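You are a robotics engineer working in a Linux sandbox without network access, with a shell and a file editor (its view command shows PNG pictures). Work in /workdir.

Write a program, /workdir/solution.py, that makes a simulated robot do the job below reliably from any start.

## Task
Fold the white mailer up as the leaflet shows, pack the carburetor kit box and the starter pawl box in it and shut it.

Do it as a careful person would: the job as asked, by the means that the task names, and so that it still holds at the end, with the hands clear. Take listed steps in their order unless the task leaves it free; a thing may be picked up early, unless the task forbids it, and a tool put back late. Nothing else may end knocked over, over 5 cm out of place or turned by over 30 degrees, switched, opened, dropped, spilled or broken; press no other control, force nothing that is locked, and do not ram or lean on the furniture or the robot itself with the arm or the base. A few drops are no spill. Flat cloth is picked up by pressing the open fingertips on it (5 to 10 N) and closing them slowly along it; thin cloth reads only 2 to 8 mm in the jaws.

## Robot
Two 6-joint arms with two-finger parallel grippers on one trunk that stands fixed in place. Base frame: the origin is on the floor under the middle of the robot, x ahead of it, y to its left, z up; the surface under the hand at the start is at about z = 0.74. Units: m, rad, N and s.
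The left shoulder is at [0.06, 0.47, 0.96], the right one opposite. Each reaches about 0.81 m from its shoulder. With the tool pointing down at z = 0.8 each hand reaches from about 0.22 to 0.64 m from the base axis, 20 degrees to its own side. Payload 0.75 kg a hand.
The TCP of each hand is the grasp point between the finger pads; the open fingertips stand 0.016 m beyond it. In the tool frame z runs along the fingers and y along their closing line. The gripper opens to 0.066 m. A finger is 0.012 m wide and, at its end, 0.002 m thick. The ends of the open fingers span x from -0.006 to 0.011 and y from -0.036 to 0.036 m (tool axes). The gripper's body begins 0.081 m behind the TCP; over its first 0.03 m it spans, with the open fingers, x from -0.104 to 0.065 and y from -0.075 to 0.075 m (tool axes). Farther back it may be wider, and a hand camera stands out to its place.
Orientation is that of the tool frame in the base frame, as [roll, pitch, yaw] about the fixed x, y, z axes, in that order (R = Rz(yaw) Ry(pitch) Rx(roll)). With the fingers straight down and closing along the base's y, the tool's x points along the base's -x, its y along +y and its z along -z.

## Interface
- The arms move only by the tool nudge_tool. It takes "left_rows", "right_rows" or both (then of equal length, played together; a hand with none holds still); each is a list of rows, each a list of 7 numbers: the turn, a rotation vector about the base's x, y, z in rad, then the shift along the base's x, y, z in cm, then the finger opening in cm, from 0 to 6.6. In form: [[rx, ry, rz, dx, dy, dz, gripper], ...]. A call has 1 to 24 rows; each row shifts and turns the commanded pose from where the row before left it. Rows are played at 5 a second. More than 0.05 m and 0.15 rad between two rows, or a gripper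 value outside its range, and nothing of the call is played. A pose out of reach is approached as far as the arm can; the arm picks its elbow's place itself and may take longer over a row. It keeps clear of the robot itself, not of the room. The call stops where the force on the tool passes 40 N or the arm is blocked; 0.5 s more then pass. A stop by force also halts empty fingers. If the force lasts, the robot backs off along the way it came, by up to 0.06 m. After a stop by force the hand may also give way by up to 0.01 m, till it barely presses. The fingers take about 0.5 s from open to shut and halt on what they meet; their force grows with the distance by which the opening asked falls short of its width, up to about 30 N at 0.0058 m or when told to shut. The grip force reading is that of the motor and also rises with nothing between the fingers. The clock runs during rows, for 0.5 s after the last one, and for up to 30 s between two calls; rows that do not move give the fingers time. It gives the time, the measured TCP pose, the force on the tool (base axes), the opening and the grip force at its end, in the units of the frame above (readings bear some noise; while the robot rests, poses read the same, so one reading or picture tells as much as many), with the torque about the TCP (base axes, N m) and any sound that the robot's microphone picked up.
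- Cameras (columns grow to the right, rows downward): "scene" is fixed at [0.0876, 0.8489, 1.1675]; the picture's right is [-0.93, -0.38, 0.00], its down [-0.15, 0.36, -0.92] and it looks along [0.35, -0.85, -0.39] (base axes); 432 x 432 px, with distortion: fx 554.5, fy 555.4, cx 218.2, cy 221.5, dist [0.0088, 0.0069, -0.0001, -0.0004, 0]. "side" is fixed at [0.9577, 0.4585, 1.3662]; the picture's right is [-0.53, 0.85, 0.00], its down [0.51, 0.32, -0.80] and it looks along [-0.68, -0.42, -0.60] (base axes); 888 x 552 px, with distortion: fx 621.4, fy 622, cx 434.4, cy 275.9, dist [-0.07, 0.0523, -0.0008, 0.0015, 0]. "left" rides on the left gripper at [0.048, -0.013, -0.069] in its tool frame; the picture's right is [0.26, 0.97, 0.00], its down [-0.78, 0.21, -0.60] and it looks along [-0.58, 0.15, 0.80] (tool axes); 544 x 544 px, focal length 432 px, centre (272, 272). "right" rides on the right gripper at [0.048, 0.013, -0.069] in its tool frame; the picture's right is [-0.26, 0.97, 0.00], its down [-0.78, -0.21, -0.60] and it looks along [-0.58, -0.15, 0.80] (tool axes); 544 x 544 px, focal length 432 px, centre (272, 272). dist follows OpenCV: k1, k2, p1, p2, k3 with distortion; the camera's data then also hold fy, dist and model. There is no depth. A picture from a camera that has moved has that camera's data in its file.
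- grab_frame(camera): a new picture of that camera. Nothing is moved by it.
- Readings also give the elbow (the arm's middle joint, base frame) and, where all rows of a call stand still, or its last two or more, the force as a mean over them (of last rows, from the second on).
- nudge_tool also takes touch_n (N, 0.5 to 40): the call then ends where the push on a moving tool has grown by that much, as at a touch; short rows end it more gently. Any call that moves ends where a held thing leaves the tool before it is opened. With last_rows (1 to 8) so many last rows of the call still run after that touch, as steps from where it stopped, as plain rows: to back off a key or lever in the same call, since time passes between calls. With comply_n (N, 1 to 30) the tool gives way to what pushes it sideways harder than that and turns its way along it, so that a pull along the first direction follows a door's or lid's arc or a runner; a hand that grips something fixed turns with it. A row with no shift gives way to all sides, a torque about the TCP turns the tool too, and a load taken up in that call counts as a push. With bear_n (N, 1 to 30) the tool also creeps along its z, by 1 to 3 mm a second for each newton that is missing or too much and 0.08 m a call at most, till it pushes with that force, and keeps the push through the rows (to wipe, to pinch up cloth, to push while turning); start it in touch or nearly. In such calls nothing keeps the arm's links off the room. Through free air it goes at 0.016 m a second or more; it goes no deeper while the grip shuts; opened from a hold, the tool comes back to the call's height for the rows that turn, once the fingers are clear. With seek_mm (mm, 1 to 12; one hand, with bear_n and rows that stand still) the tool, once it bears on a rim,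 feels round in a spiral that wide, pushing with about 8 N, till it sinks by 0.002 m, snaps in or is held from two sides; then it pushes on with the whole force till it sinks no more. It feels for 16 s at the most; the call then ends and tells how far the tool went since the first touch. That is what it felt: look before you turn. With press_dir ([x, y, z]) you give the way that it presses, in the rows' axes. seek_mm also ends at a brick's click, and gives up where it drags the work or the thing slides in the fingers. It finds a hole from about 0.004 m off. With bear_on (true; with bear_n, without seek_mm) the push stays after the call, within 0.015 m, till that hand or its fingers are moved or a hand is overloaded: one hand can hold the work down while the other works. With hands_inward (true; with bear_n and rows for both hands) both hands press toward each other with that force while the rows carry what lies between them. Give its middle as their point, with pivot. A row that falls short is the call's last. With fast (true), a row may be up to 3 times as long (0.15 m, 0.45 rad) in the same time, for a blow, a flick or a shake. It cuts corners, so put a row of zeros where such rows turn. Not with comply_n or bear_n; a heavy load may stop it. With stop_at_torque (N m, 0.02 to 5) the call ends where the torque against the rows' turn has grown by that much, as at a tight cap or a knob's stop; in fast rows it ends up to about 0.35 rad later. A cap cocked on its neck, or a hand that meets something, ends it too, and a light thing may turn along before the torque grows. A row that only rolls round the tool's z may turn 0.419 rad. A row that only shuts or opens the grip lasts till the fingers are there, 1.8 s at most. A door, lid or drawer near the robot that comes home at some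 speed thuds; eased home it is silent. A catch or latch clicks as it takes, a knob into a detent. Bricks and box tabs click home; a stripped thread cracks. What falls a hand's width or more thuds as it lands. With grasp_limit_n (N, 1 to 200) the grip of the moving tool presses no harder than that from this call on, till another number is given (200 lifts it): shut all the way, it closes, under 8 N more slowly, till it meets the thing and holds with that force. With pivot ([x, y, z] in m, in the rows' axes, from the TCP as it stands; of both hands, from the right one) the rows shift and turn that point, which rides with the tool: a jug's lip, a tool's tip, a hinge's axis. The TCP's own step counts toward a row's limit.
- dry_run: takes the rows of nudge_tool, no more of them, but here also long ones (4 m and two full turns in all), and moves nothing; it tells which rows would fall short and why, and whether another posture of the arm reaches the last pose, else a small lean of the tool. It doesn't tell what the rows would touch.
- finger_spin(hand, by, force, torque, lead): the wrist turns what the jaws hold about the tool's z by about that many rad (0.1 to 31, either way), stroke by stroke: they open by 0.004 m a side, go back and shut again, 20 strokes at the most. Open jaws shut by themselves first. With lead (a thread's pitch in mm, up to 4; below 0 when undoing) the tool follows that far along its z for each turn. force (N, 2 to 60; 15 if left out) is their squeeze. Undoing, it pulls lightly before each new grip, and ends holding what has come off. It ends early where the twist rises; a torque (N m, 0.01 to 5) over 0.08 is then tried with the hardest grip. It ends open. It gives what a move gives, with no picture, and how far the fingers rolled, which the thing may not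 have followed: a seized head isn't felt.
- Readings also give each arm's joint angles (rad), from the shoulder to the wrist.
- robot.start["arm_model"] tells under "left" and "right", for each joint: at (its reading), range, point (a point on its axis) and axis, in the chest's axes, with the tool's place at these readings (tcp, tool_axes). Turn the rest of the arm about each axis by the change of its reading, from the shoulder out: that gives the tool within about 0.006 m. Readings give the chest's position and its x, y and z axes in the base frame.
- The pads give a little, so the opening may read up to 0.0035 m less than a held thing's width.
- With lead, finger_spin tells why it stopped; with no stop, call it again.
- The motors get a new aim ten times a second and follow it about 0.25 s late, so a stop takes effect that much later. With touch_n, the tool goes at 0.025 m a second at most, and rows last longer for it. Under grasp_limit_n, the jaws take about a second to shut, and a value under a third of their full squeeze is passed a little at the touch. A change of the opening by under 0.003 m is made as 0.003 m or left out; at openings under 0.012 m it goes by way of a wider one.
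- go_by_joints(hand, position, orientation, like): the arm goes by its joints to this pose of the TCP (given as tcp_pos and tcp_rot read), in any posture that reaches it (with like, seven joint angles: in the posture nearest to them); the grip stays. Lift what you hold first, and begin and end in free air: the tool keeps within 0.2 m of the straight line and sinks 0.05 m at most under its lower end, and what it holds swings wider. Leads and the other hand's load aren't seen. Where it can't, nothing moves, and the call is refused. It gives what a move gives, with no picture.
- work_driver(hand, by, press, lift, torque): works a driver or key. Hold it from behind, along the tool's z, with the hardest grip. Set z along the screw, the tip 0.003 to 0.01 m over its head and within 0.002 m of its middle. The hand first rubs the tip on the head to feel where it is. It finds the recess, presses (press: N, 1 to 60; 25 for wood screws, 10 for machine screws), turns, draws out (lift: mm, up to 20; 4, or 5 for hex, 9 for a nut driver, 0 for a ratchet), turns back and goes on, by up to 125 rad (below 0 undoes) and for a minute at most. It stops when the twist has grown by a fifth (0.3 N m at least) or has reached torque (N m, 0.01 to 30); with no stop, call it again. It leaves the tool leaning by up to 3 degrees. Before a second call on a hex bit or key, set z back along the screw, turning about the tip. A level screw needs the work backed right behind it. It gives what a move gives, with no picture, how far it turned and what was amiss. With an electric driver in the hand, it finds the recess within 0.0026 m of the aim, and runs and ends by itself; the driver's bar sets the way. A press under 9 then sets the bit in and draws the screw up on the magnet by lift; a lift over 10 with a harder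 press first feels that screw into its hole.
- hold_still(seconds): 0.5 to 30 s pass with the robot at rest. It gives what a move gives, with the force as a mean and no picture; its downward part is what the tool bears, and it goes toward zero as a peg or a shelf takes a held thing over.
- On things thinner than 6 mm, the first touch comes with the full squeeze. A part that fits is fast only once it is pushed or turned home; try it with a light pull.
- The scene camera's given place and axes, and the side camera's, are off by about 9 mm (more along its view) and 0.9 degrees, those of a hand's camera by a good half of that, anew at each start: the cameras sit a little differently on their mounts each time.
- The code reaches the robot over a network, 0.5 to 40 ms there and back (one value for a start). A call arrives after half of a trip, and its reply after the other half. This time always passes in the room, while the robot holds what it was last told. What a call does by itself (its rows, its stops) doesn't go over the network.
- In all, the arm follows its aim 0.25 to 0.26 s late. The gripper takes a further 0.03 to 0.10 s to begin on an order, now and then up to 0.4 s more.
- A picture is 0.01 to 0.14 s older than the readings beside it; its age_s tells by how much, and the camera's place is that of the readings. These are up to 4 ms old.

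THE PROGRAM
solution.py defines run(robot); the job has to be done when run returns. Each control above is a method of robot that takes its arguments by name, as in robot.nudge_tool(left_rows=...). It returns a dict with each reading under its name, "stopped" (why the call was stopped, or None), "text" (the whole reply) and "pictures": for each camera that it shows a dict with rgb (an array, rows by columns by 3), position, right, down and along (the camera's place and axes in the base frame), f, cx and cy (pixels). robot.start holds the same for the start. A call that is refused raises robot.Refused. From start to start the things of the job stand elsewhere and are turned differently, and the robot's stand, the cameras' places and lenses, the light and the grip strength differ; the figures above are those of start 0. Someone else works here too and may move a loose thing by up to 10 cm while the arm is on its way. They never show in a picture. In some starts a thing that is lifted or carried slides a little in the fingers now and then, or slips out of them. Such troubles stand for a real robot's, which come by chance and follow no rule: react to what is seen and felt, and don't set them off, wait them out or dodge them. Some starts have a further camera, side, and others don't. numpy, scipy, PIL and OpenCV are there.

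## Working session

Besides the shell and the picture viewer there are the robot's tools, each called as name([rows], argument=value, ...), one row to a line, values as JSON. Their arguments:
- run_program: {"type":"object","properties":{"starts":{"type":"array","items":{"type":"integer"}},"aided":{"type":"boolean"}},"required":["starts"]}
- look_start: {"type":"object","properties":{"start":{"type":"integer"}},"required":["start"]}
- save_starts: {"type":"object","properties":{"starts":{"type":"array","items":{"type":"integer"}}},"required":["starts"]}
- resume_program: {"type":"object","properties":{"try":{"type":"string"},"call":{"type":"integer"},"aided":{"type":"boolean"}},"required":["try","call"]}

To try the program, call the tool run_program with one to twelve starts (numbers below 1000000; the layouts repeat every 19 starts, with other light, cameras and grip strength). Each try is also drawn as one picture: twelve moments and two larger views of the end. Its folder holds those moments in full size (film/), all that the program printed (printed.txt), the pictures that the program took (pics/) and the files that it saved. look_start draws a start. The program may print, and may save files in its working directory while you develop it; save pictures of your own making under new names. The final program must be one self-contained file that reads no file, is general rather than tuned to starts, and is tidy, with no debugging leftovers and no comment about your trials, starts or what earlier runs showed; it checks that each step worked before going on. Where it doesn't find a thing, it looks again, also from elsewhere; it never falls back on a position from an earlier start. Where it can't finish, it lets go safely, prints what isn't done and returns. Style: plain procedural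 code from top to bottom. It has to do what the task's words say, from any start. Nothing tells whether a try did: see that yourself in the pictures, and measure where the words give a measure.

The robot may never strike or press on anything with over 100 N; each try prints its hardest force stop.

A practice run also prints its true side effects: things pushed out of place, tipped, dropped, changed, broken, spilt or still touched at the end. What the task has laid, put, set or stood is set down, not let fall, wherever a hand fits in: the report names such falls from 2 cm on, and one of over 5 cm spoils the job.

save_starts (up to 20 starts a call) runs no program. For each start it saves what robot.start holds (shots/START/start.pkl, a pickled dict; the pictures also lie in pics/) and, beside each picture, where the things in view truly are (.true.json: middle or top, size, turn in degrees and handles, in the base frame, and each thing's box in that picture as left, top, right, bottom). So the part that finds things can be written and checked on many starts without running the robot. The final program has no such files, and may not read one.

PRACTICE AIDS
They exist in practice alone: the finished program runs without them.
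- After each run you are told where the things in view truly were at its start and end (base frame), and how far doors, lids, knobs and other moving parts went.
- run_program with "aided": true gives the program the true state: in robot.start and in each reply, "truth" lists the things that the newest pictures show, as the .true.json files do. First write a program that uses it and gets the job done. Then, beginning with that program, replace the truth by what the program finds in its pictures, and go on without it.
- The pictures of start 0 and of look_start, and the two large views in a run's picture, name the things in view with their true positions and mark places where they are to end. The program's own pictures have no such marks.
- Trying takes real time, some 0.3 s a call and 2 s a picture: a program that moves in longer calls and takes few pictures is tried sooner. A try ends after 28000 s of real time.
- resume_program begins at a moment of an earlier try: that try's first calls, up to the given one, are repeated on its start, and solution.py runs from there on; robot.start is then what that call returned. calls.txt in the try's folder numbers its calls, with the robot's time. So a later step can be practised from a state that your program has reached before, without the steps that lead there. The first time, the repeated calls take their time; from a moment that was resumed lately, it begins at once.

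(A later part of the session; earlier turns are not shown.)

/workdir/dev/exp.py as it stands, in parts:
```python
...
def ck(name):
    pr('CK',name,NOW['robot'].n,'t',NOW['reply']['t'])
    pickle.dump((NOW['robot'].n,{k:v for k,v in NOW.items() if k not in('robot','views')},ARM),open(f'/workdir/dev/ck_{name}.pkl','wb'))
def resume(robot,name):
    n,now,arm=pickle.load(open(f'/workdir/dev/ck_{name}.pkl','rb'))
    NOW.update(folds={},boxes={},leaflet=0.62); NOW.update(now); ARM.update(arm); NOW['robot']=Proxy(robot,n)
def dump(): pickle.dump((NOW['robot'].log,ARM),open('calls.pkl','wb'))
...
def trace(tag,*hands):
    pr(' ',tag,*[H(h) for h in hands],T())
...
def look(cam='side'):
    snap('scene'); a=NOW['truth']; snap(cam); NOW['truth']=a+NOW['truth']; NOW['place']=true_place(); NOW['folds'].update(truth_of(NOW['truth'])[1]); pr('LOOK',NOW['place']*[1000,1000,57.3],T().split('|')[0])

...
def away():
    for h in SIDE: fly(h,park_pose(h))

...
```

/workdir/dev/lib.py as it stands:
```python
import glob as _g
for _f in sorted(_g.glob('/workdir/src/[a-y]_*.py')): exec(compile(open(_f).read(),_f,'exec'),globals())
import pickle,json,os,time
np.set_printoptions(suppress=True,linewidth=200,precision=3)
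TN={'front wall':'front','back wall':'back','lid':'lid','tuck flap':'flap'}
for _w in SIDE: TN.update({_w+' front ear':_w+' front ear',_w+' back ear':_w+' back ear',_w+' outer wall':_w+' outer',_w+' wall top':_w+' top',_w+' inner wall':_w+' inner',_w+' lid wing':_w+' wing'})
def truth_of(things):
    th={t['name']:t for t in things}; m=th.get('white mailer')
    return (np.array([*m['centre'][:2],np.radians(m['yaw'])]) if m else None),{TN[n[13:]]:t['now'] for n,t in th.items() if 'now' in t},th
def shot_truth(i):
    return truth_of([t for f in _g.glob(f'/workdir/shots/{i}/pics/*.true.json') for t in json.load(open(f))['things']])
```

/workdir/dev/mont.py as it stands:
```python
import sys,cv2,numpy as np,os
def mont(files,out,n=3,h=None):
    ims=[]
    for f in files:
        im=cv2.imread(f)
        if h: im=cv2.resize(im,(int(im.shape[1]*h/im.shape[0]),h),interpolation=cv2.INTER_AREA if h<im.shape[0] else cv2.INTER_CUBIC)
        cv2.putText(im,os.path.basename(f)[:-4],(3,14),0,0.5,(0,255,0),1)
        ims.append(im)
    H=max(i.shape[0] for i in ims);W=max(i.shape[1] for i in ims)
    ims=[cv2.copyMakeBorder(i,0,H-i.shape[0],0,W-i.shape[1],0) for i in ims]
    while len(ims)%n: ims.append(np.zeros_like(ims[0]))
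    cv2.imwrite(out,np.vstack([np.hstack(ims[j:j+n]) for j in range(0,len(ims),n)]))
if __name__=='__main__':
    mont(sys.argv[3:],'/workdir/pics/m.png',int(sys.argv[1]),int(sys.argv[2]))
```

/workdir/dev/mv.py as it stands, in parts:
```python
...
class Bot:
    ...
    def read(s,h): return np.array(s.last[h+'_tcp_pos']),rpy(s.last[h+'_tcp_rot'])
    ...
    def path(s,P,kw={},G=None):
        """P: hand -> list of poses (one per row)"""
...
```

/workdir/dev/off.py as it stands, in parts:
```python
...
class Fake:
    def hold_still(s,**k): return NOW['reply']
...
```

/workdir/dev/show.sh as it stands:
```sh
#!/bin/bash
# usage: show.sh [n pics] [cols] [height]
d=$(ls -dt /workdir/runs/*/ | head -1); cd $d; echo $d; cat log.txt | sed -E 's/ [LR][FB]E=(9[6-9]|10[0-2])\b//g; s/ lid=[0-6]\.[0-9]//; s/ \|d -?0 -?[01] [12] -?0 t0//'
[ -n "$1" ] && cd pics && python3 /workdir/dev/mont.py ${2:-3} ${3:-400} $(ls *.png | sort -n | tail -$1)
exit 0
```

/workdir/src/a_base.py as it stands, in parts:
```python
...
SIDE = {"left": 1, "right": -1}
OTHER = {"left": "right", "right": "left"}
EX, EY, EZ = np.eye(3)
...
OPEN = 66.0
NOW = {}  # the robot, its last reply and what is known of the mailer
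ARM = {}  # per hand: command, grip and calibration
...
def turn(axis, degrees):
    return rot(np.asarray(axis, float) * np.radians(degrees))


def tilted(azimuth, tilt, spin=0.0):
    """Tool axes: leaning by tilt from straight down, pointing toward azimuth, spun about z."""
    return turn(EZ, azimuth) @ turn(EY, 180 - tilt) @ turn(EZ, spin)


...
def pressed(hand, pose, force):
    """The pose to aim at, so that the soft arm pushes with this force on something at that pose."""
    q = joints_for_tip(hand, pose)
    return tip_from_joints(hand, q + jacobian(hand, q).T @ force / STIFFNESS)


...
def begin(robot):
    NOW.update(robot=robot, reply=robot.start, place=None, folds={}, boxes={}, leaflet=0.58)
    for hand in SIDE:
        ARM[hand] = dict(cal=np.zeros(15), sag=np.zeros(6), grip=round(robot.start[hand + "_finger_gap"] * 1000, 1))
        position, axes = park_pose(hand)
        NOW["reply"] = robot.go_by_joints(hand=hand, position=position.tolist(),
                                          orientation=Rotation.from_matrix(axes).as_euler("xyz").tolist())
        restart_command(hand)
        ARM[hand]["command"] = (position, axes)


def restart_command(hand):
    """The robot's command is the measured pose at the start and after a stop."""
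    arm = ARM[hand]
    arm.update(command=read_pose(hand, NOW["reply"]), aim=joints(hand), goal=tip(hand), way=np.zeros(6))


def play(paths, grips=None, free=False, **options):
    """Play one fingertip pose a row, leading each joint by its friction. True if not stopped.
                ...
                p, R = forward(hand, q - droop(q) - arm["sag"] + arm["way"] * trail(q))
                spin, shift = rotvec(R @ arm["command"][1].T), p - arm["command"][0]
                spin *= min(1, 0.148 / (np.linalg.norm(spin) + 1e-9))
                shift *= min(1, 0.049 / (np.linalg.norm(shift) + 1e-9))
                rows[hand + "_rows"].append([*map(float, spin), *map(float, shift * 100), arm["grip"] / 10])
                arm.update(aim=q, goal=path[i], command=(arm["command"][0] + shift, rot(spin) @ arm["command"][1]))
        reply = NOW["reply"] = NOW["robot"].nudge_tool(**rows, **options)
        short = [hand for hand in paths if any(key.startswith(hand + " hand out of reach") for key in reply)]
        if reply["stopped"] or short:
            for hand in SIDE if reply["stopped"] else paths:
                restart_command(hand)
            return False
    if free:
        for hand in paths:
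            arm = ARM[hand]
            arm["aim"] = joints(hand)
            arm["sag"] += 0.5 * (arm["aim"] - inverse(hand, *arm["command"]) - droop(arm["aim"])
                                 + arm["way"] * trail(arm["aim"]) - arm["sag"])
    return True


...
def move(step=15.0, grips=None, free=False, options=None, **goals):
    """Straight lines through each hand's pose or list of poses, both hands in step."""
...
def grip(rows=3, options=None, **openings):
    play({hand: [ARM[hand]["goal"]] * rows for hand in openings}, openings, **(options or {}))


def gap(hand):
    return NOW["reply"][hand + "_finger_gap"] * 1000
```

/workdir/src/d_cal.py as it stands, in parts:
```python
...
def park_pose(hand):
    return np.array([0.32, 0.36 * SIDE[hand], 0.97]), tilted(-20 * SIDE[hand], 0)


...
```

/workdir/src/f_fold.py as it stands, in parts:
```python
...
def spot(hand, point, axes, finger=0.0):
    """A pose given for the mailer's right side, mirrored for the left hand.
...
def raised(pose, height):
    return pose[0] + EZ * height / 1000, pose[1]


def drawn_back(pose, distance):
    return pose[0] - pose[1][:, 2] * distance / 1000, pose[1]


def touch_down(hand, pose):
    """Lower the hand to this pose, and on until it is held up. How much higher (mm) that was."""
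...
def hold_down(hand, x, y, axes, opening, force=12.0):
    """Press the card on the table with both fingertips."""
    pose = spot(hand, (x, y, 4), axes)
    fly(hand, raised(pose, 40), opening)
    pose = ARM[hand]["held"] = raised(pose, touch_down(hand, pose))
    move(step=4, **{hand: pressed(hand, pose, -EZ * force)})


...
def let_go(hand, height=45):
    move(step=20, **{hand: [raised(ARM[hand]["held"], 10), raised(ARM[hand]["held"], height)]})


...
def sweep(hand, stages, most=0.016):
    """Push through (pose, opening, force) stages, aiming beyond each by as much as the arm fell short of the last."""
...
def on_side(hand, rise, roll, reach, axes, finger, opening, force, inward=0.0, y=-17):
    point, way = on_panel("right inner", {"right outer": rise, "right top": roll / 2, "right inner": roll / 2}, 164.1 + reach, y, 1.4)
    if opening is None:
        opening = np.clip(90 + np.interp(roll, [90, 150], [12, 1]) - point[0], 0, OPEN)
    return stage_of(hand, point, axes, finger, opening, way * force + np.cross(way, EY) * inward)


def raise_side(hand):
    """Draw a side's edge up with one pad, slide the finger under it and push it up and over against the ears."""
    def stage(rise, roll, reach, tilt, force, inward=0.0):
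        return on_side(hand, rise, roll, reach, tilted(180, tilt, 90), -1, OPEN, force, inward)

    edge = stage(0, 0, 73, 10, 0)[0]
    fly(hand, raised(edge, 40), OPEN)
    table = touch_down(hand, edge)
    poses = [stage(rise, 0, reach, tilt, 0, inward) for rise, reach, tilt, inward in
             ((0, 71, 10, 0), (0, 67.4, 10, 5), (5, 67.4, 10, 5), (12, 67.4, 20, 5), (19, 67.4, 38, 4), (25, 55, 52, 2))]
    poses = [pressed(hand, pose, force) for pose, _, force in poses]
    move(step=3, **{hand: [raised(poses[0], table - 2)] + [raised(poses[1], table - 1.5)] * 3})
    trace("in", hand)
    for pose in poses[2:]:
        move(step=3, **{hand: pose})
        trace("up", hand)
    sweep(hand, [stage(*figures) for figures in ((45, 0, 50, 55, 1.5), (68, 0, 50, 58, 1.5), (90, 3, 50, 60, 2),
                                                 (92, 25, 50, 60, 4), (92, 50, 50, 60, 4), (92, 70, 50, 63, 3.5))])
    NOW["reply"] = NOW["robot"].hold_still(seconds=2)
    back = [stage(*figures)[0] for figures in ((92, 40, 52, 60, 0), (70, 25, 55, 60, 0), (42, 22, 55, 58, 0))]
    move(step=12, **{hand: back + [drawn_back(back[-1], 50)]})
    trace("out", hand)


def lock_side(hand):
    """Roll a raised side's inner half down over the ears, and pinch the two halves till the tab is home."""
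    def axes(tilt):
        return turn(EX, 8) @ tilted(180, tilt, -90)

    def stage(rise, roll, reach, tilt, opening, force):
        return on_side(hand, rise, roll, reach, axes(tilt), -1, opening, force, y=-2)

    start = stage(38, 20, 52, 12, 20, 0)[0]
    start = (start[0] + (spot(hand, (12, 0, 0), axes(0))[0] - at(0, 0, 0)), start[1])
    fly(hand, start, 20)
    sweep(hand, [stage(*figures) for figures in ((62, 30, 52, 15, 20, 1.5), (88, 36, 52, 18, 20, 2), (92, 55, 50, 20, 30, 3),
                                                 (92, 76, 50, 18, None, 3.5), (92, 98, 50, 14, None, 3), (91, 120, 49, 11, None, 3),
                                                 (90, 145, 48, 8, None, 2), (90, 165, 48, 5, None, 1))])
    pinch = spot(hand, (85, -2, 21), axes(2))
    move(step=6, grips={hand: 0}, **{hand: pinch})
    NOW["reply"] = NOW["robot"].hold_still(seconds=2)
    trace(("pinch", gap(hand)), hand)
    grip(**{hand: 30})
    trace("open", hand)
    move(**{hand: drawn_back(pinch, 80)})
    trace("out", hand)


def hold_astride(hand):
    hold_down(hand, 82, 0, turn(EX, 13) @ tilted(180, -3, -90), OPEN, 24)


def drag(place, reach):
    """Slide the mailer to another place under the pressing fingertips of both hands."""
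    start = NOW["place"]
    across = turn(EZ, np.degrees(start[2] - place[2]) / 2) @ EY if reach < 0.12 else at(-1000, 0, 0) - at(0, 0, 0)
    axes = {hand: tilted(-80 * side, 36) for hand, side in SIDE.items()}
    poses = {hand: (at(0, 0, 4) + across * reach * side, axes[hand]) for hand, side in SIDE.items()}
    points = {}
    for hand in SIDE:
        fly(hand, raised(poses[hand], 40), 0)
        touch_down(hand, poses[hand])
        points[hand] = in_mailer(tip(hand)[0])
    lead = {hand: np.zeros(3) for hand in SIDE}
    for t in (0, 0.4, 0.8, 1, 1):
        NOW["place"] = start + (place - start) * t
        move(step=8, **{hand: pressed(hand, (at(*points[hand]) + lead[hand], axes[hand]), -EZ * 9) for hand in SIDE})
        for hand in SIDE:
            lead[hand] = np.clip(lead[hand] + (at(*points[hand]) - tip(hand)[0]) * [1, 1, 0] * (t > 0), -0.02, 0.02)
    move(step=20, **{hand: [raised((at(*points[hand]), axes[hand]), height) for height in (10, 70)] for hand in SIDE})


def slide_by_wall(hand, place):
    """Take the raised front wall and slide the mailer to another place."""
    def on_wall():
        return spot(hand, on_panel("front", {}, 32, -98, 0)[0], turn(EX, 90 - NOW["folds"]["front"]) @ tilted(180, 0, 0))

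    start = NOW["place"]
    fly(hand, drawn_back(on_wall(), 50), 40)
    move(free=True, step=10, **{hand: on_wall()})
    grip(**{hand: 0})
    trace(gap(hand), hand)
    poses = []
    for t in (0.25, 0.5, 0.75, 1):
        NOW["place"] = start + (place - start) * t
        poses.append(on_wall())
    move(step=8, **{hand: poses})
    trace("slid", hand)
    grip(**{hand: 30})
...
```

```bash
cd /workdir; python3 - <<'E'
s=open('src/f_fold.py').read()
a=s.index('def lock_side'); b=s.index('def drag(place')
s=s[:a]+'''def hold_astride(hand):
    hold_down(hand, 82, 3, turn(EX, 16) @ tilted(180, -3, -90), OPEN, 24)


def draw_ears(hand):
    """Press on the tops of two ears and close the jaws: that draws the front and back walls upright."""
    pose = spot(hand, (76, 0, 68), tilted(180, 55, 0))
    fly(hand, raised(pose, 30), OPEN)
    pose = ARM[hand]["held"] = raised(pose, touch_down(hand, pose))
    for opening in (66, 56, 46, 36, 26):
        move(step=4, grips={hand: opening}, **{hand: pressed(hand, raised(pose, (opening - OPEN) * 0.2), -EZ * 11)})
        trace(opening, hand)


def lock_side(hand, first):
    """Roll a raised side's inner half down over the ears, and pinch the two halves till the tab drops into its slot."""
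    def axes(tilt):
        return turn(EX, 16) @ tilted(180, tilt, -90)

    def stage(rise, roll, reach, tilt, opening, force):
        return on_side(hand, rise, roll, reach, axes(tilt), -1, opening, force, y=0)

    start = stage(38, 20, 52, 12, 20, 0)[0]
    start = (start[0] + (spot(hand, (12, 0, 0), axes(0))[0] - at(0, 0, 0)), start[1])
    fly(hand, start, 20)
    sweep(hand, [stage(*figures) for figures in ((62, 30, 52, 15, 20, 1.5), (88, 36, 52, 18, 20, 2), (92, 55, 50, 20, 30, 3),
                                                 (92, 76, 50, 18, None, 3.5))])
    NOW["folds"].update({hand + " outer": 91, hand + " top": 68, hand + " inner": 10})
    if first:
        let_go(OTHER[hand], 90)
        draw_ears(OTHER[hand])
    sweep(hand, [stage(*figures) for figures in ((92, 98, 50, 14, None, 3), (91, 120, 52, 11, None, 3), (90, 145, 56, 8, None, 2))])
    pinch = spot(hand, (82, 0, 16), axes(0))
    move(step=6, grips={hand: 28}, **{hand: pinch})
    for _ in range(3):
        grip(6, {"grasp_limit_n": 200}, **{hand: 0})
        trace(("pinch", gap(hand)), hand)
        for limit in (6, 3, 2):
            grip(6, {"grasp_limit_n": limit}, **{hand: 0})
        trace(("light", gap(hand)), hand)
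        grip(4, **{hand: 26})
        grip(8, {"grasp_limit_n": 3}, **{hand: 0})
        trace(("check", gap(hand)), hand)
        if gap(hand) < 13:
            break
    grip(3, {"grasp_limit_n": 200}, **{hand: 30})
    NOW["folds"].update({hand + " outer": 90, hand + " top": 90, hand + " inner": 90, "front": 88, "back": 88})
    move(**{hand: drawn_back(pinch, 85)})
    top = spot(hand, (83, 0, 72), turn(EX, 16) @ tilted(180, 0, -90))
    move(grips={hand: 0}, **{hand: raised(top, 25)})
    top = raised(top, touch_down(hand, top))
    for force in (10, 20, 28):
        move(step=4, **{hand: pressed(hand, top, -EZ * force)})
        trace(force, hand)
    move(**{hand: [raised(top, 10), raised(top, 50)]})
    trace("out", hand)


'''+s[b:]
open('src/f_fold.py','w').write(s)
s=open('src/a_base.py').read()
s=s.replace('''        if reply["stopped"] or short:
            for hand in SIDE if reply["stopped"] else paths:
                restart_command(hand)
            return False
''','''        if reply["stopped"] or short:
            goals = {hand: ARM[hand]["goal"] for hand in SIDE}
            for hand in SIDE if reply["stopped"] else paths:
                restart_command(hand)
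            if "left the tool" not in (reply["stopped"] or "") or NOW["carrying"]:
                return False
            row = first + int(reply["stopped"].split()[3]) - 1
            rest = {hand: paths[hand][row:] if hand in paths else [goals[hand]] * (count - row) for hand in SIDE}
            return play(rest, {hand: np.broadcast_to(values, count)[row:] for hand, values in (grips or {}).items()}, **options)
''').replace("boxes={}, leaflet=0.58)","boxes={}, leaflet=0.58, carrying=False)")
open('src/a_base.py','w').write(s)
E
sed -i "s/NOW.update(folds={},boxes={},leaflet=0.62)/NOW.update(folds={},boxes={},leaflet=0.62,carrying=False)/" dev/exp.py
cat > solution.py <<'E'
import sys
sys.path.insert(0,'/workdir/dev')
from exp import *
def run(robot):
    resume(robot,'rright')
    lock_side('right',True); let_go('left'); look(); ck('lright')
    fly('left',park_pose('left'))
    hold_astride('right'); raise_side('left'); look(); ck('rleft'); lock_side('left',False); let_go('right',90); away(); look(); ck('s8')
E
```

```text
(no output)
```

resume_program(try="038_start15", call=242, aided=true)

```text
start 15: the program ran to its end; ended at 636 s after 113 calls; force stops 0; side effects: none; picture: runs/043_start15/film.png
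truly, at the start (base frame, m): white mailer middle [0.347, -0.027, 0.741], turned -86.0 degrees; carburetor kit box middle [0.329, 0.338, 0.749], turned 42.0 degrees; white mailer inside top [0.351, -0.026, 0.743], turned -86.0 degrees; starter pawl box middle [0.292, -0.367, 0.75], turned -39.0 degrees; white mailer right wall top middle [0.358, -0.187, 0.741], turned to -0.0 degrees (shut 90.0, open 0.0); white mailer right outer wall middle [0.356, -0.149, 0.741], turned to -0.0 degrees (shut 90.0, open 0.0); white mailer right inner wall middle [0.361, -0.224, 0.741], turned to -0.0 degrees (shut 90.0, open 0.0); white mailer right back ear middle [0.439, -0.128, 0.741], turned to 0.0 degrees (shut 90.0, open 0.0); white mailer right front ear middle [0.27, -0.14, 0.741], turned to -0.0 degrees (shut 90.0, open 0.0); white mailer right lid wing middle [0.523, -0.117, 0.741], turned to 0.0 degrees (shut 90.0, open 0.0); white mailer left wall top middle [0.335, 0.134, 0.741], turned to -0.0 degrees (shut 90.0, open 0.0); white mailer left inner wall middle [0.333, 0.171, 0.741], turned to -0.0 degrees (shut 90.0, open 0.0); white mailer left outer wall middle [0.338, 0.096, 0.741], turned to -0.0 degrees (shut 90.0, open 0.0); white mailer back wall middle [0.433, -0.02, 0.741], turned to -0.0 degrees (shut 90.0, open 0.0); white mailer left front ear middle [0.255, 0.075, 0.741], turned to -0.0 degrees (shut 90.0, open 0.0); white mailer front wall middle [0.261, -0.033, 0.741], turned to 0.0 degrees (shut 90.0, open 0.0)
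truly, at the end (base frame, m): white mailer middle [0.374, -0.008, 0.741], turned -95.0 degrees; carburetor kit box middle [0.329, 0.338, 0.749], turned 42.0 degrees; white mailer inside top [0.378, -0.008, 0.743], turned -95.0 degrees; starter pawl box middle [0.292, -0.367, 0.75], turned -39.0 degrees; white mailer right lid wing middle [0.414, -0.114, 0.86], turned to 1.2 degrees (shut 90.0, open 0.0); white mailer left inner wall middle [0.393, 0.189, 0.742], turned to -0.1 degrees (shut 90.0, open 0.0); white mailer left lid wing middle [0.434, 0.09, 0.86], turned to 0.1 degrees (shut 90.0, open 0.0); white mailer right wall top middle [0.366, -0.092, 0.81], turned to 92.8 degrees (shut 90.0, open 0.0); white mailer left wall top middle [0.389, 0.153, 0.742], turned to -0.2 degrees (shut 90.0, open 0.0); white mailer right outer wall middle [0.366, -0.096, 0.776], turned to 89.6 degrees (shut 90.0, open 0.0); white mailer right inner wall middle [0.367, -0.089, 0.777], turned to 86.6 degrees (shut 90.0, open 0.0); white mailer right back ear middle [0.395, -0.095, 0.775], turned to 89.5 degrees (shut 90.0, open 0.0); white mailer left outer wall middle [0.386, 0.115, 0.742], turned to 0.1 degrees (shut 90.0, open 0.0); white mailer left front ear middle [0.354, 0.08, 0.774], turned to 88.6 degrees (shut 90.0, open 0.0); white mailer tuck flap middle [0.419, -0.012, 0.941], turned to 0.0 degrees (shut 90.0, open 0.0); white mailer left back ear middle [0.411, 0.073, 0.775], turned to 94.1 degrees (shut 90.0, open 0.0)
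truly, parts that move: white mailer right wall top turns from 90 (shut) to 0 (open) degrees: -0 at the start, -0 to 98.7 on the way, 92.8 at the end; white mailer right outer wall turns from 90 (shut) to 0 (open) degrees: -0 at the start, -0 to 92 on the way, 89.6 at the end; white mailer right inner wall turns from 90 (shut) to 0 (open) degrees: -0 at the start, -0 to 111.1 on the way, 86.6 at the end; white mailer right back ear turns from 90 (shut) to 0 (open) degrees: 0 at the start, 0 to 100.4 on the way, 89.5 at the end; white mailer right front ear turns from 90 (shut) to 0 (open) degrees: -0 at the start, -0 to 99.8 on the way, 89.5 at the end; white mailer right lid wing turns from 90 (shut) to 0 (open) degrees: 0 at the start, 0 to 1.3 on the way, 1.2 at the end; white mailer left wall top turns from 90 (shut) to 0 (open) degrees: -0 at the start, -0.2 to 7.2 on the way, -0.2 at the end; white mailer left inner wall turns from 90 (shut) to 0 (open) degrees: -0 at the start, -0.1 to 6.8 on the way, -0.1 at the end
```

```bash
cd /workdir; dev/show.sh 2 2 450
```

```text
/workdir/runs/043_start15/
  20 r:(130,1,119.1) e(2,1,-0) F[4,-3,0] RT=29 front=77 back=80 RO=64
  20 r:(71,1,118.4) e(2,2,1) F[7,-3,0] RT=33 RO=89 front=77 back=80
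  30 r:(55,1,99.4) e(1,2,3) F[5,-3,3] RI=7 RT=48 RO=92 front=77 back=80
  66 r:(65,2,76.5) e(-1,1,3) F[-1,0,4] RT=64 RI=11 RO=92 front=77 back=80
  66 l:(-73,-0,70.5) e(10,5,16) F[3,3,12] RT=69 RI=10 RO=90 LBE=93 LFE=95 front=76 back=77
  56 l:(-74,-1,69.1) e(8,5,16) F[1,2,15] RT=69 RI=10 RO=90 LFE=94 LBE=92 front=80
  46 l:(-75,0,67.1) e(8,6,16) F[-1,0,14] RT=69 RI=10 LFE=92 LBE=91 RO=90 front=86
  36 l:(-75,0,65.1) e(8,6,16) F[-1,-2,13] RT=70 RI=10 LBE=90 LFE=91 RO=90 front=90
  26 l:(-75,-0,62.0) e(7,6,15) F[-2,-2,12] RT=70 RI=10 LBE=90 LFE=92 RO=90 front=91
  66 r:(67,2,56.7) e(-0,0,2) F[6,-3,2] RT=89 RI=10 RO=91 LBE=91 LFE=92 front=91 back=88
  61 r:(66,2,43.9) e(-2,-0,4) F[5,-3,4] RI=17 RT=99 RO=90 LBE=91 LFE=92 front=91 back=88
  43 r:(69,2,26.8) e(-4,-0,5) F[4,-2,4] RI=44 RO=90 RT=99 RBE=95 LBE=92 LFE=93 front=91 back=88 |d -1 -1 1 0 t0
  ('pinch', 23.8) r:(76,2,23.4) e(-6,2,7) F[3,-1,7] RI=65 RO=89 RFE=91 RT=97 RBE=90 LBE=92 LFE=95 front=91 back=88 |d -3 -0 1 0 t0
  ('light', 24.6) r:(76,2,23.2) e(-6,2,7) F[0,1,6] RI=66 RO=89 RFE=90 RT=96 RBE=90 LBE=92 LFE=95 front=91 back=88 |d -3 -0 1 0 t0
  ('check', 25.4) r:(76,0,20.8) e(-6,0,5) F[0,0,3] RI=66 RO=89 RFE=89 RT=96 RBE=90 LBE=93 LFE=95 front=91 back=88 |d -3 -0 1 0 t0
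  ('pinch', 8.4) r:(82,2,20.0) e(-0,2,4) F[2,-1,9] RO=90 RI=111 RFE=90 RBE=90 RT=69 LBE=93 front=91 back=88 |d -4 1 1 -1 t0
  ('light', 9.2) r:(82,2,19.4) e(-0,2,3) F[3,-2,4] RO=90 RI=104 RFE=90 RBE=90 RT=76 LBE=93 front=91 back=88 |d -4 1 1 -1 t0
  ('check', 9.2) r:(82,0,18.3) e(-0,0,2) F[4,-2,4] RO=90 RI=102 RFE=90 RBE=90 RT=79 LBE=93 front=91 back=88 |d -4 1 1 -1 t0
SOUND ['heard: click']
  10 r:(82,1,73.3) e(-8,5,12) F[-4,2,11] RT=82 LBE=93 RI=97 RO=90 RFE=90 RBE=90 front=91 back=88 |d -4 1 1 -1 t0
  20 r:(82,1,72.8) e(-15,10,23) F[-4,1,19] RT=86 LBE=93 RI=93 RO=90 RFE=90 RBE=89 front=91 back=88 |d -4 1 1 -1 t0
  28 r:(82,1,72.3) e(-21,13,32) F[-6,3,27] RT=92 LBE=93 RI=88 RO=90 RFE=90 RBE=89 front=91 back=88 |d -4 1 1 -1 t0
  out r:(83,1,124.9) e(-0,1,1) F[-1,0,-4] LBE=93 RT=93 RI=87 RO=90 front=91 back=88 RFE=90 |d -4 1 1 -1 t0
LOOK [366.8, -3.2, -95.2] RT=93 LFE=95 LBE=92 RI=87 RO=90 RFE=90 front=91 back=88 
CK lright 290 t 515.9
  in l:(-198,-17,8.3) e(-10,3,2) F[-8,-4,1] RI=87 RO=90 RFE=90 RT=93 front=91 back=89 LFE=95 LBE=92 |d -1 1 1 0 t0
  up l:(-197,-16,20.9) e(-9,4,1) F[-6,1,-4] RI=87 RO=90 RFE=90 LI=4.1 RT=93 LT=4.3 front=91 back=89 LFE=95 LBE=92 |d -1 1 1 0 t0
  up l:(-195,-17,43.1) e(-7,4,1) F[0,7,-3] RI=87 RO=90 RFE=90 LI=7 RT=93 LT=7 front=91 LO=5.6 back=89 LFE=95 LBE=92 |d -1 1 1 0 t0
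  up l:(-192,-21,69.0) e(-1,0,2) F[3,4,-3] RI=87 RO=90 RFE=90 RT=93 front=91 back=89 LFE=95 |d -1 1 1 0 t0
  up l:(-186,-18,82.5) e(-2,1,1) F[1,2,2] RI=87 RO=90 RFE=90 RT=93 front=91 back=89 LFE=95 |d -1 1 1 0 t0
  66 l:(-156,-17,120.9) e(1,1,3) F[-1,0,-4] RI=87 RO=90 RFE=90 RT=93 front=91 back=89 LFE=95 LBE=92 |d -1 1 1 0 t0
  66 l:(-119,-18,146.5) e(1,1,3) F[-1,0,-5] RI=87 RO=90 RFE=90 RT=93 front=91 back=89 LFE=95 LBE=92 |d -1 1 1 0 t0
  66 l:(-69,-19,157.1) e(-0,1,3) F[-3,-5,2] RI=87 RO=90 RFE=90 RT=93 front=91 back=89 LFE=95 LBE=92 |d -1 1 1 0 t0
  66 l:(-43,-22,149.0) e(-0,1,1) F[-3,-4,2] RI=87 RO=90 RFE=90 RT=93 front=91 back=89 LFE=95 LBE=92 |d -1 1 1 0 t0
  66 l:(-29,-17,133.8) e(-1,2,1) F[-4,-4,3] RI=87 RO=90 RFE=90 RT=93 front=91 back=89 LFE=95 LBE=92 |d -1 1 1 0 t0
  66 l:(-21,-16,119.4) e(-1,2,0) F[-3,-4,3] RI=87 RO=90 RFE=90 RT=93 front=91 back=89 LFE=95 LBE=92 |d -1 1 1 0 t0
  out l:(-193,-16,158.3) e(1,1,2) F[2,5,-4] RI=87 RO=90 RFE=90 RT=93 front=91 back=89 LFE=95 LBE=92 |d -1 1 1 0 t0
LOOK [367.8, -2.2, -95.2] RI=87 RO=90 RFE=90 RT=93 front=91 back=89 LFE=95 LBE=92 RBE=89 
CK rleft 318 t 568.0
  20 l:(-127,-1,119.0) e(0,0,-0) F[-4,-4,1] RI=87 RO=90 RFE=90 RBE=89 RT=93 front=91 back=89 LFE=95 LBE=92
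  20 l:(-70,-2,118.6) e(0,-0,2) F[-4,-5,1] RI=87 RO=90 RFE=90 RBE=89 RT=93 front=91 back=89 LFE=95 LBE=92
  30 l:(-54,1,98.8) e(2,2,2) F[-1,-2,1] RI=87 RO=90 RFE=90 RBE=89 RT=93 LFE=95 LBE=92 front=91 back=89
  66 l:(-68,1,72.5) e(-1,0,-1) F[1,0,3] RI=87 RO=90 RFE=90 RBE=89 RT=93 LFE=95 LBE=92 front=91 back=89
  66 l:(-67,1,55.6) e(0,0,1) F[-4,-4,2] RI=87 RO=90 RFE=90 RBE=89 LFE=95 RT=93 LBE=92 front=91 back=89
  61 l:(-70,4,39.8) e(-0,1,-1) F[-5,-4,2] RI=87 RO=90 RFE=90 LFE=95 RBE=89 LBE=92 RT=93 front=91 back=89
  43 l:(-71,1,23.7) e(-0,-0,-1) F[-5,-4,2] RI=87 RO=90 LFE=95 RFE=90 RBE=89 LBE=92 RT=93 front=91 back=89
   TIGHT left ['lock_side:270'] 5
   TIGHT left ['grip:231'] 5
  ('pinch', 2.2) l:(-82,1,16.6) e(-0,1,1) F[-5,-3,3] RI=87 RO=90 LFE=92 RFE=90 LBE=91 RBE=89 RT=93 front=91 back=89
   TIGHT left ['grip:231'] 5
   TIGHT left ['grip:231'] 5
   TIGHT left ['grip:231'] 5
  ('light', 3.0) l:(-81,1,16.3) e(1,1,0) F[-3,-2,3] RI=87 RO=90 LFE=93 RFE=90 LBE=93 RBE=89 RT=93 front=91 back=89
   TIGHT left ['grip:231'] 5
   TIGHT left ['grip:231'] 5
  ('check', 3.0) l:(-80,1,16.7) e(2,1,1) F[-1,-1,2] RI=87 RO=90 LFE=94 RFE=90 LBE=94 RBE=89 RT=93 front=91 back=89
   TIGHT left ['grip:231'] 5
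  10 l:(-90,-5,49.9) e(-0,1,2) F[1,2,4] RI=87 RO=90 RFE=90 LFE=94 RBE=90 RT=93 LBE=94 front=91 back=89
  20 l:(-93,-4,47.9) e(4,8,13) F[1,1,14] RI=87 RO=90 RFE=90 LFE=91 RBE=90 RT=93 LBE=94 front=91 back=89
  28 l:(-93,-4,46.7) e(9,14,22) F[2,3,20] RI=87 RO=90 RFE=90 LFE=91 RBE=90 RT=93 LBE=94 front=91 back=89
  out l:(-85,3,111.1) e(-2,3,1) F[1,0,-4] RI=87 RO=90 RFE=90 RBE=90 RT=93 front=91 LFE=89 LBE=94 back=89
LOOK [365.8, -6.2, -95.2] RT=93 RO=90 RFE=90 RI=87 RBE=90 LFE=89 
CK s8 355 t 635.7
```

```bash
cd /workdir; python3 - <<'E'
s=open('src/f_fold.py').read()
a=s.index('    edge = stage(0, 0, 73, 10, 0)[0]'); b=s.index('    NOW["reply"] = NOW["robot"].hold_still(seconds=2)\n    back =')
s=s[:a]+'''    edge = stage(0, 0, 73, 8, 0)[0]
    fly(hand, raised(edge, 40), OPEN)
    table = touch_down(hand, edge)
    poses = [pressed(hand, *stage(rise, 0, 67, 8 + rise / 4, 0, 7)[::2]) for rise in (0, 10, 20, 30, 38, 46)]
    move(step=3, **{hand: [raised(stage(0, 0, 71, 8, 0)[0], table - 3)] + [raised(poses[0], table - 2.5)] * 3})
    trace("in", hand)
    move(step=6, **{hand: poses[1:]})
    trace("up", hand)
    move(step=15, **{hand: [stage(*figures)[0] for figures in ((30, 0, 85, 25, 0), (4, 0, 85, 48, 0), (4, 0, 52, 50, 0))]})
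    trace("under", hand)
    sweep(hand, [stage(*figures) for figures in ((25, 0, 52, 52, 1), (48, 0, 50, 55, 1.5), (70, 0, 50, 58, 1.5), (90, 3, 50, 60, 2),
                                                 (92, 25, 50, 60, 4), (92, 50, 50, 60, 4), (92, 70, 50, 63, 3.5))])
'''+s[b:]
a=s.index('    pinch = spot(hand, (82, 0, 16), axes(0))'); b=s.index('        trace(("pinch", gap(hand)), hand)')
s=s[:a]+'''    pinch = spot(hand, (82, 0, 18), axes(0))
    for _ in range(3):
        move(step=6, grips={hand: 34}, **{hand: spot(hand, (74, 0, 10), axes(0))})
        move(step=2, grips={hand: 0}, options={"grasp_limit_n": 200}, **{hand: pinch})
'''+s[b:]
s=s.replace("for force in (10, 20, 28):","for force in (12, 22):")
open('src/f_fold.py','w').write(s)
E
cat > solution.py <<'E'
import sys
sys.path.insert(0,'/workdir/dev')
from exp import *
def run(robot):
    resume(robot,'lright')
    fly('left',park_pose('left'))
    hold_astride('right'); raise_side('left'); look(); ck('rleft'); lock_side('left',False); let_go('right',90); away(); look(); ck('s8')
E
sed -i 's|s/ lid=|s/ R[IOT]=(8[7-9]\|9[0-3])\\b//g; s/ R[FB]E=(89\|90)\\b//g; s/ lid=|' dev/show.sh; cat dev/show.sh
```

```text
#!/bin/bash
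# usage: show.sh [n pics] [cols] [height]
d=$(ls -dt /workdir/runs/*/ | head -1); cd $d; echo $d; cat log.txt | sed -E 's/ [LR][FB]E=(9[6-9]|10[0-2])\b//g; s/ R[IOT]=(8[7-9]|9[0-3])\b//g; s/ R[FB]E=(89|90)\b//g; s/ lid=[0-6]\.[0-9]//; s/ \|d -?0 -?[01] [12] -?0 t0//'
[ -n "$1" ] && cd pics && python3 /workdir/dev/mont.py ${2:-3} ${3:-400} $(ls *.png | sort -n | tail -$1)
exit 0
```

resume_program(try="043_start15", call=290, aided=true)

```text
start 15: the program ran to its end; ended at 637 s after 63 calls; force stops 0; side effects: none; picture: runs/044_start15/film.png
truly, at the start (base frame, m): white mailer middle [0.347, -0.027, 0.741], turned -86.0 degrees; carburetor kit box middle [0.329, 0.338, 0.749], turned 42.0 degrees; white mailer inside top [0.351, -0.026, 0.743], turned -86.0 degrees; starter pawl box middle [0.292, -0.367, 0.75], turned -39.0 degrees; white mailer right wall top middle [0.358, -0.187, 0.741], turned to -0.0 degrees (shut 90.0, open 0.0); white mailer right outer wall middle [0.356, -0.149, 0.741], turned to -0.0 degrees (shut 90.0, open 0.0); white mailer right inner wall middle [0.361, -0.224, 0.741], turned to -0.0 degrees (shut 90.0, open 0.0); white mailer right back ear middle [0.439, -0.128, 0.741], turned to 0.0 degrees (shut 90.0, open 0.0); white mailer right front ear middle [0.27, -0.14, 0.741], turned to -0.0 degrees (shut 90.0, open 0.0); white mailer right lid wing middle [0.523, -0.117, 0.741], turned to 0.0 degrees (shut 90.0, open 0.0); white mailer left wall top middle [0.335, 0.134, 0.741], turned to -0.0 degrees (shut 90.0, open 0.0); white mailer left inner wall middle [0.333, 0.171, 0.741], turned to -0.0 degrees (shut 90.0, open 0.0); white mailer left outer wall middle [0.338, 0.096, 0.741], turned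 to -0.0 degrees (shut 90.0, open 0.0); white mailer back wall middle [0.433, -0.02, 0.741], turned to -0.0 degrees (shut 90.0, open 0.0); white mailer left front ear middle [0.255, 0.075, 0.741], turned to -0.0 degrees (shut 90.0, open 0.0); white mailer front wall middle [0.261, -0.033, 0.741], turned to 0.0 degrees (shut 90.0, open 0.0)
truly, at the end (base frame, m): white mailer middle [0.374, -0.006, 0.741], turned -95.0 degrees; carburetor kit box middle [0.329, 0.338, 0.749], turned 42.0 degrees; white mailer inside top [0.378, -0.006, 0.743], turned -95.0 degrees; starter pawl box middle [0.292, -0.367, 0.75], turned -39.0 degrees; white mailer right lid wing middle [0.416, -0.112, 0.86], turned to 1.2 degrees (shut 90.0, open 0.0); white mailer left inner wall middle [0.39, 0.191, 0.742], turned to -0.5 degrees (shut 90.0, open 0.0); white mailer left lid wing middle [0.433, 0.092, 0.86], turned to 0.1 degrees (shut 90.0, open 0.0); white mailer left wall top middle [0.387, 0.155, 0.742], turned to -0.6 degrees (shut 90.0, open 0.0); white mailer right wall top middle [0.367, -0.091, 0.81], turned to 92.5 degrees (shut 90.0, open 0.0); white mailer right outer wall middle [0.367, -0.094, 0.776], turned to 89.6 degrees (shut 90.0, open 0.0); white mailer left front ear middle [0.352, 0.085, 0.774], turned to 80.0 degrees (shut 90.0, open 0.0); white mailer right inner wall middle [0.367, -0.087, 0.777], turned to 86.9 degrees (shut 90.0, open 0.0); white mailer right back ear middle [0.396, -0.093, 0.775], turned to 89.4 degrees (shut 90.0, open 0.0); white mailer left outer wall middle [0.384, 0.117, 0.742], turned to 0.6 degrees (shut 90.0, open 0.0); white mailer left back ear middle [0.41, 0.078, 0.775], turned to 85.5 degrees (shut 90.0, open 0.0); white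 mailer tuck flap middle [0.42, -0.009, 0.941], turned to 0.0 degrees (shut 90.0, open 0.0)
truly, parts that move: white mailer right wall top turns from 90 (shut) to 0 (open) degrees: -0 at the start, -0 to 98.7 on the way, 92.5 at the end; white mailer right outer wall turns from 90 (shut) to 0 (open) degrees: -0 at the start, -0 to 92 on the way, 89.6 at the end; white mailer right inner wall turns from 90 (shut) to 0 (open) degrees: -0 at the start, -0 to 111.1 on the way, 86.9 at the end; white mailer right back ear turns from 90 (shut) to 0 (open) degrees: 0 at the start, 0 to 100.4 on the way, 89.4 at the end; white mailer right front ear turns from 90 (shut) to 0 (open) degrees: -0 at the start, -0 to 99.8 on the way, 89.5 at the end; white mailer right lid wing turns from 90 (shut) to 0 (open) degrees: 0 at the start, 0 to 1.3 on the way, 1.2 at the end; white mailer left wall top turns from 90 (shut) to 0 (open) degrees: -0 at the start, -0.8 to 0.9 on the way, -0.6 at the end; white mailer left inner wall turns from 90 (shut) to 0 (open) degrees: -0 at the start, -0.6 to -0 on the way, -0.5 at the end
```

```bash
cd /workdir; dev/show.sh 2 2 450
```

```text
/workdir/runs/044_start15/
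  in l:(-198,-16,5.9) e(-15,5,1) F[-10,-3,0] front=91 back=89 LFE=95 |d -1 1 1 0 t0
  up l:(-149,-25,111.6) e(0,0,1) F[-1,0,-4] front=91 back=89 LFE=95 LBE=92 |d -1 1 1 0 t0
  under l:(-194,-18,35.3) e(1,-1,1) F[-1,-4,3] front=91 back=89 LFE=95 |d -1 1 1 0 t0
  66 l:(-182,-19,84.0) e(1,-2,3) F[1,5,-5] front=91 back=89 |d -1 1 1 0 t0
  66 l:(-152,-17,123.1) e(1,-0,3) F[-1,0,-5] front=91 back=89 LFE=95 LBE=92 |d -1 1 1 0 t0
  66 l:(-112,-19,149.3) e(3,-1,3) F[0,0,-4] front=91 back=89 LFE=95 LBE=92 |d -1 1 1 0 t0
  66 l:(-68,-20,156.2) e(2,-1,2) F[-3,-5,2] front=91 back=89 LFE=95 |d -1 1 1 0 t0
  66 l:(-43,-22,150.2) e(1,-1,2) F[-4,-4,2] front=91 back=89 LFE=95 |d -1 1 1 0 t0
  66 l:(-29,-19,135.9) e(0,-1,3) F[-3,-5,2] front=91 back=89 LFE=95 |d -1 1 1 0 t0
  66 l:(-19,-16,120.2) e(2,0,3) F[-2,-4,3] front=91 back=89 LFE=95 LBE=92 |d -1 1 1 0 t0
  out l:(-191,-18,159.1) e(3,-1,3) F[2,5,-4] front=91 back=89 LFE=95 |d -1 1 1 0 t0
LOOK [367.8, -2.2, -95.2] front=91 back=89 LFE=95 LBE=92 
CK rleft 317 t 571.1
  20 l:(-129,-1,119.0) e(-1,0,-0) F[-4,-4,1] front=91 back=89 LFE=95 LBE=92
  20 l:(-70,-2,117.0) e(-1,-1,0) F[-5,-3,1] front=91 LFE=95 back=89 LBE=92
  30 l:(-56,-1,96.5) e(-1,-1,-1) F[-4,-5,2] LFE=95 LBE=92 front=91 back=89
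  66 l:(-65,2,76.2) e(-0,0,1) F[0,0,1] LFE=95 LBE=92 front=91 back=89
  66 l:(-66,0,55.6) e(1,-0,1) F[-5,-4,2] LFE=95 LBE=92 front=91 back=89
  61 l:(-69,2,42.7) e(1,-1,2) F[-5,-5,2] LFE=95 LBE=92 front=91 back=89
  43 l:(-72,2,23.1) e(-0,-0,0) F[-5,-4,2] LFE=95 LBE=92 front=91 back=89
   TIGHT left ['lock_side:270'] -3
   TIGHT left ['lock_side:271'] 0
  ('pinch', 2.2) l:(-86,-0,11.7) e(-4,-0,-6) F[9,8,-12] LFE=86 LBE=86 front=90 back=87 |d 1 -1 2 0 t0
   TIGHT left ['grip:231'] 5
   TIGHT left ['grip:231'] 5
   TIGHT left ['grip:231'] 5
  ('light', 3.0) l:(-88,-1,14.3) e(-6,-1,-4) F[5,3,-7] LFE=85 LBE=85 front=89 back=87
   TIGHT left ['grip:231'] 5
   TIGHT left ['grip:231'] 5
  ('check', 2.7) l:(-87,-0,18.7) e(-5,-0,1) F[2,2,0] LFE=86 LBE=86 front=89 back=88
   TIGHT left ['grip:231'] 5
  12 l:(-95,-0,49.9) e(-4,7,5) F[-1,1,7] LFE=78 LBE=86 front=90 back=88
  22 l:(-97,0,48.9) e(1,14,17) F[-1,1,16] LFE=76 LBE=86 front=91 back=88
  out l:(-88,3,110.1) e(-5,3,-0) F[1,0,-4] LFE=80 front=90 LBE=86 back=88
LOOK [365.8, -4.2, -95.2] LFE=80 LBE=86 
CK s8 353 t 637.1
```

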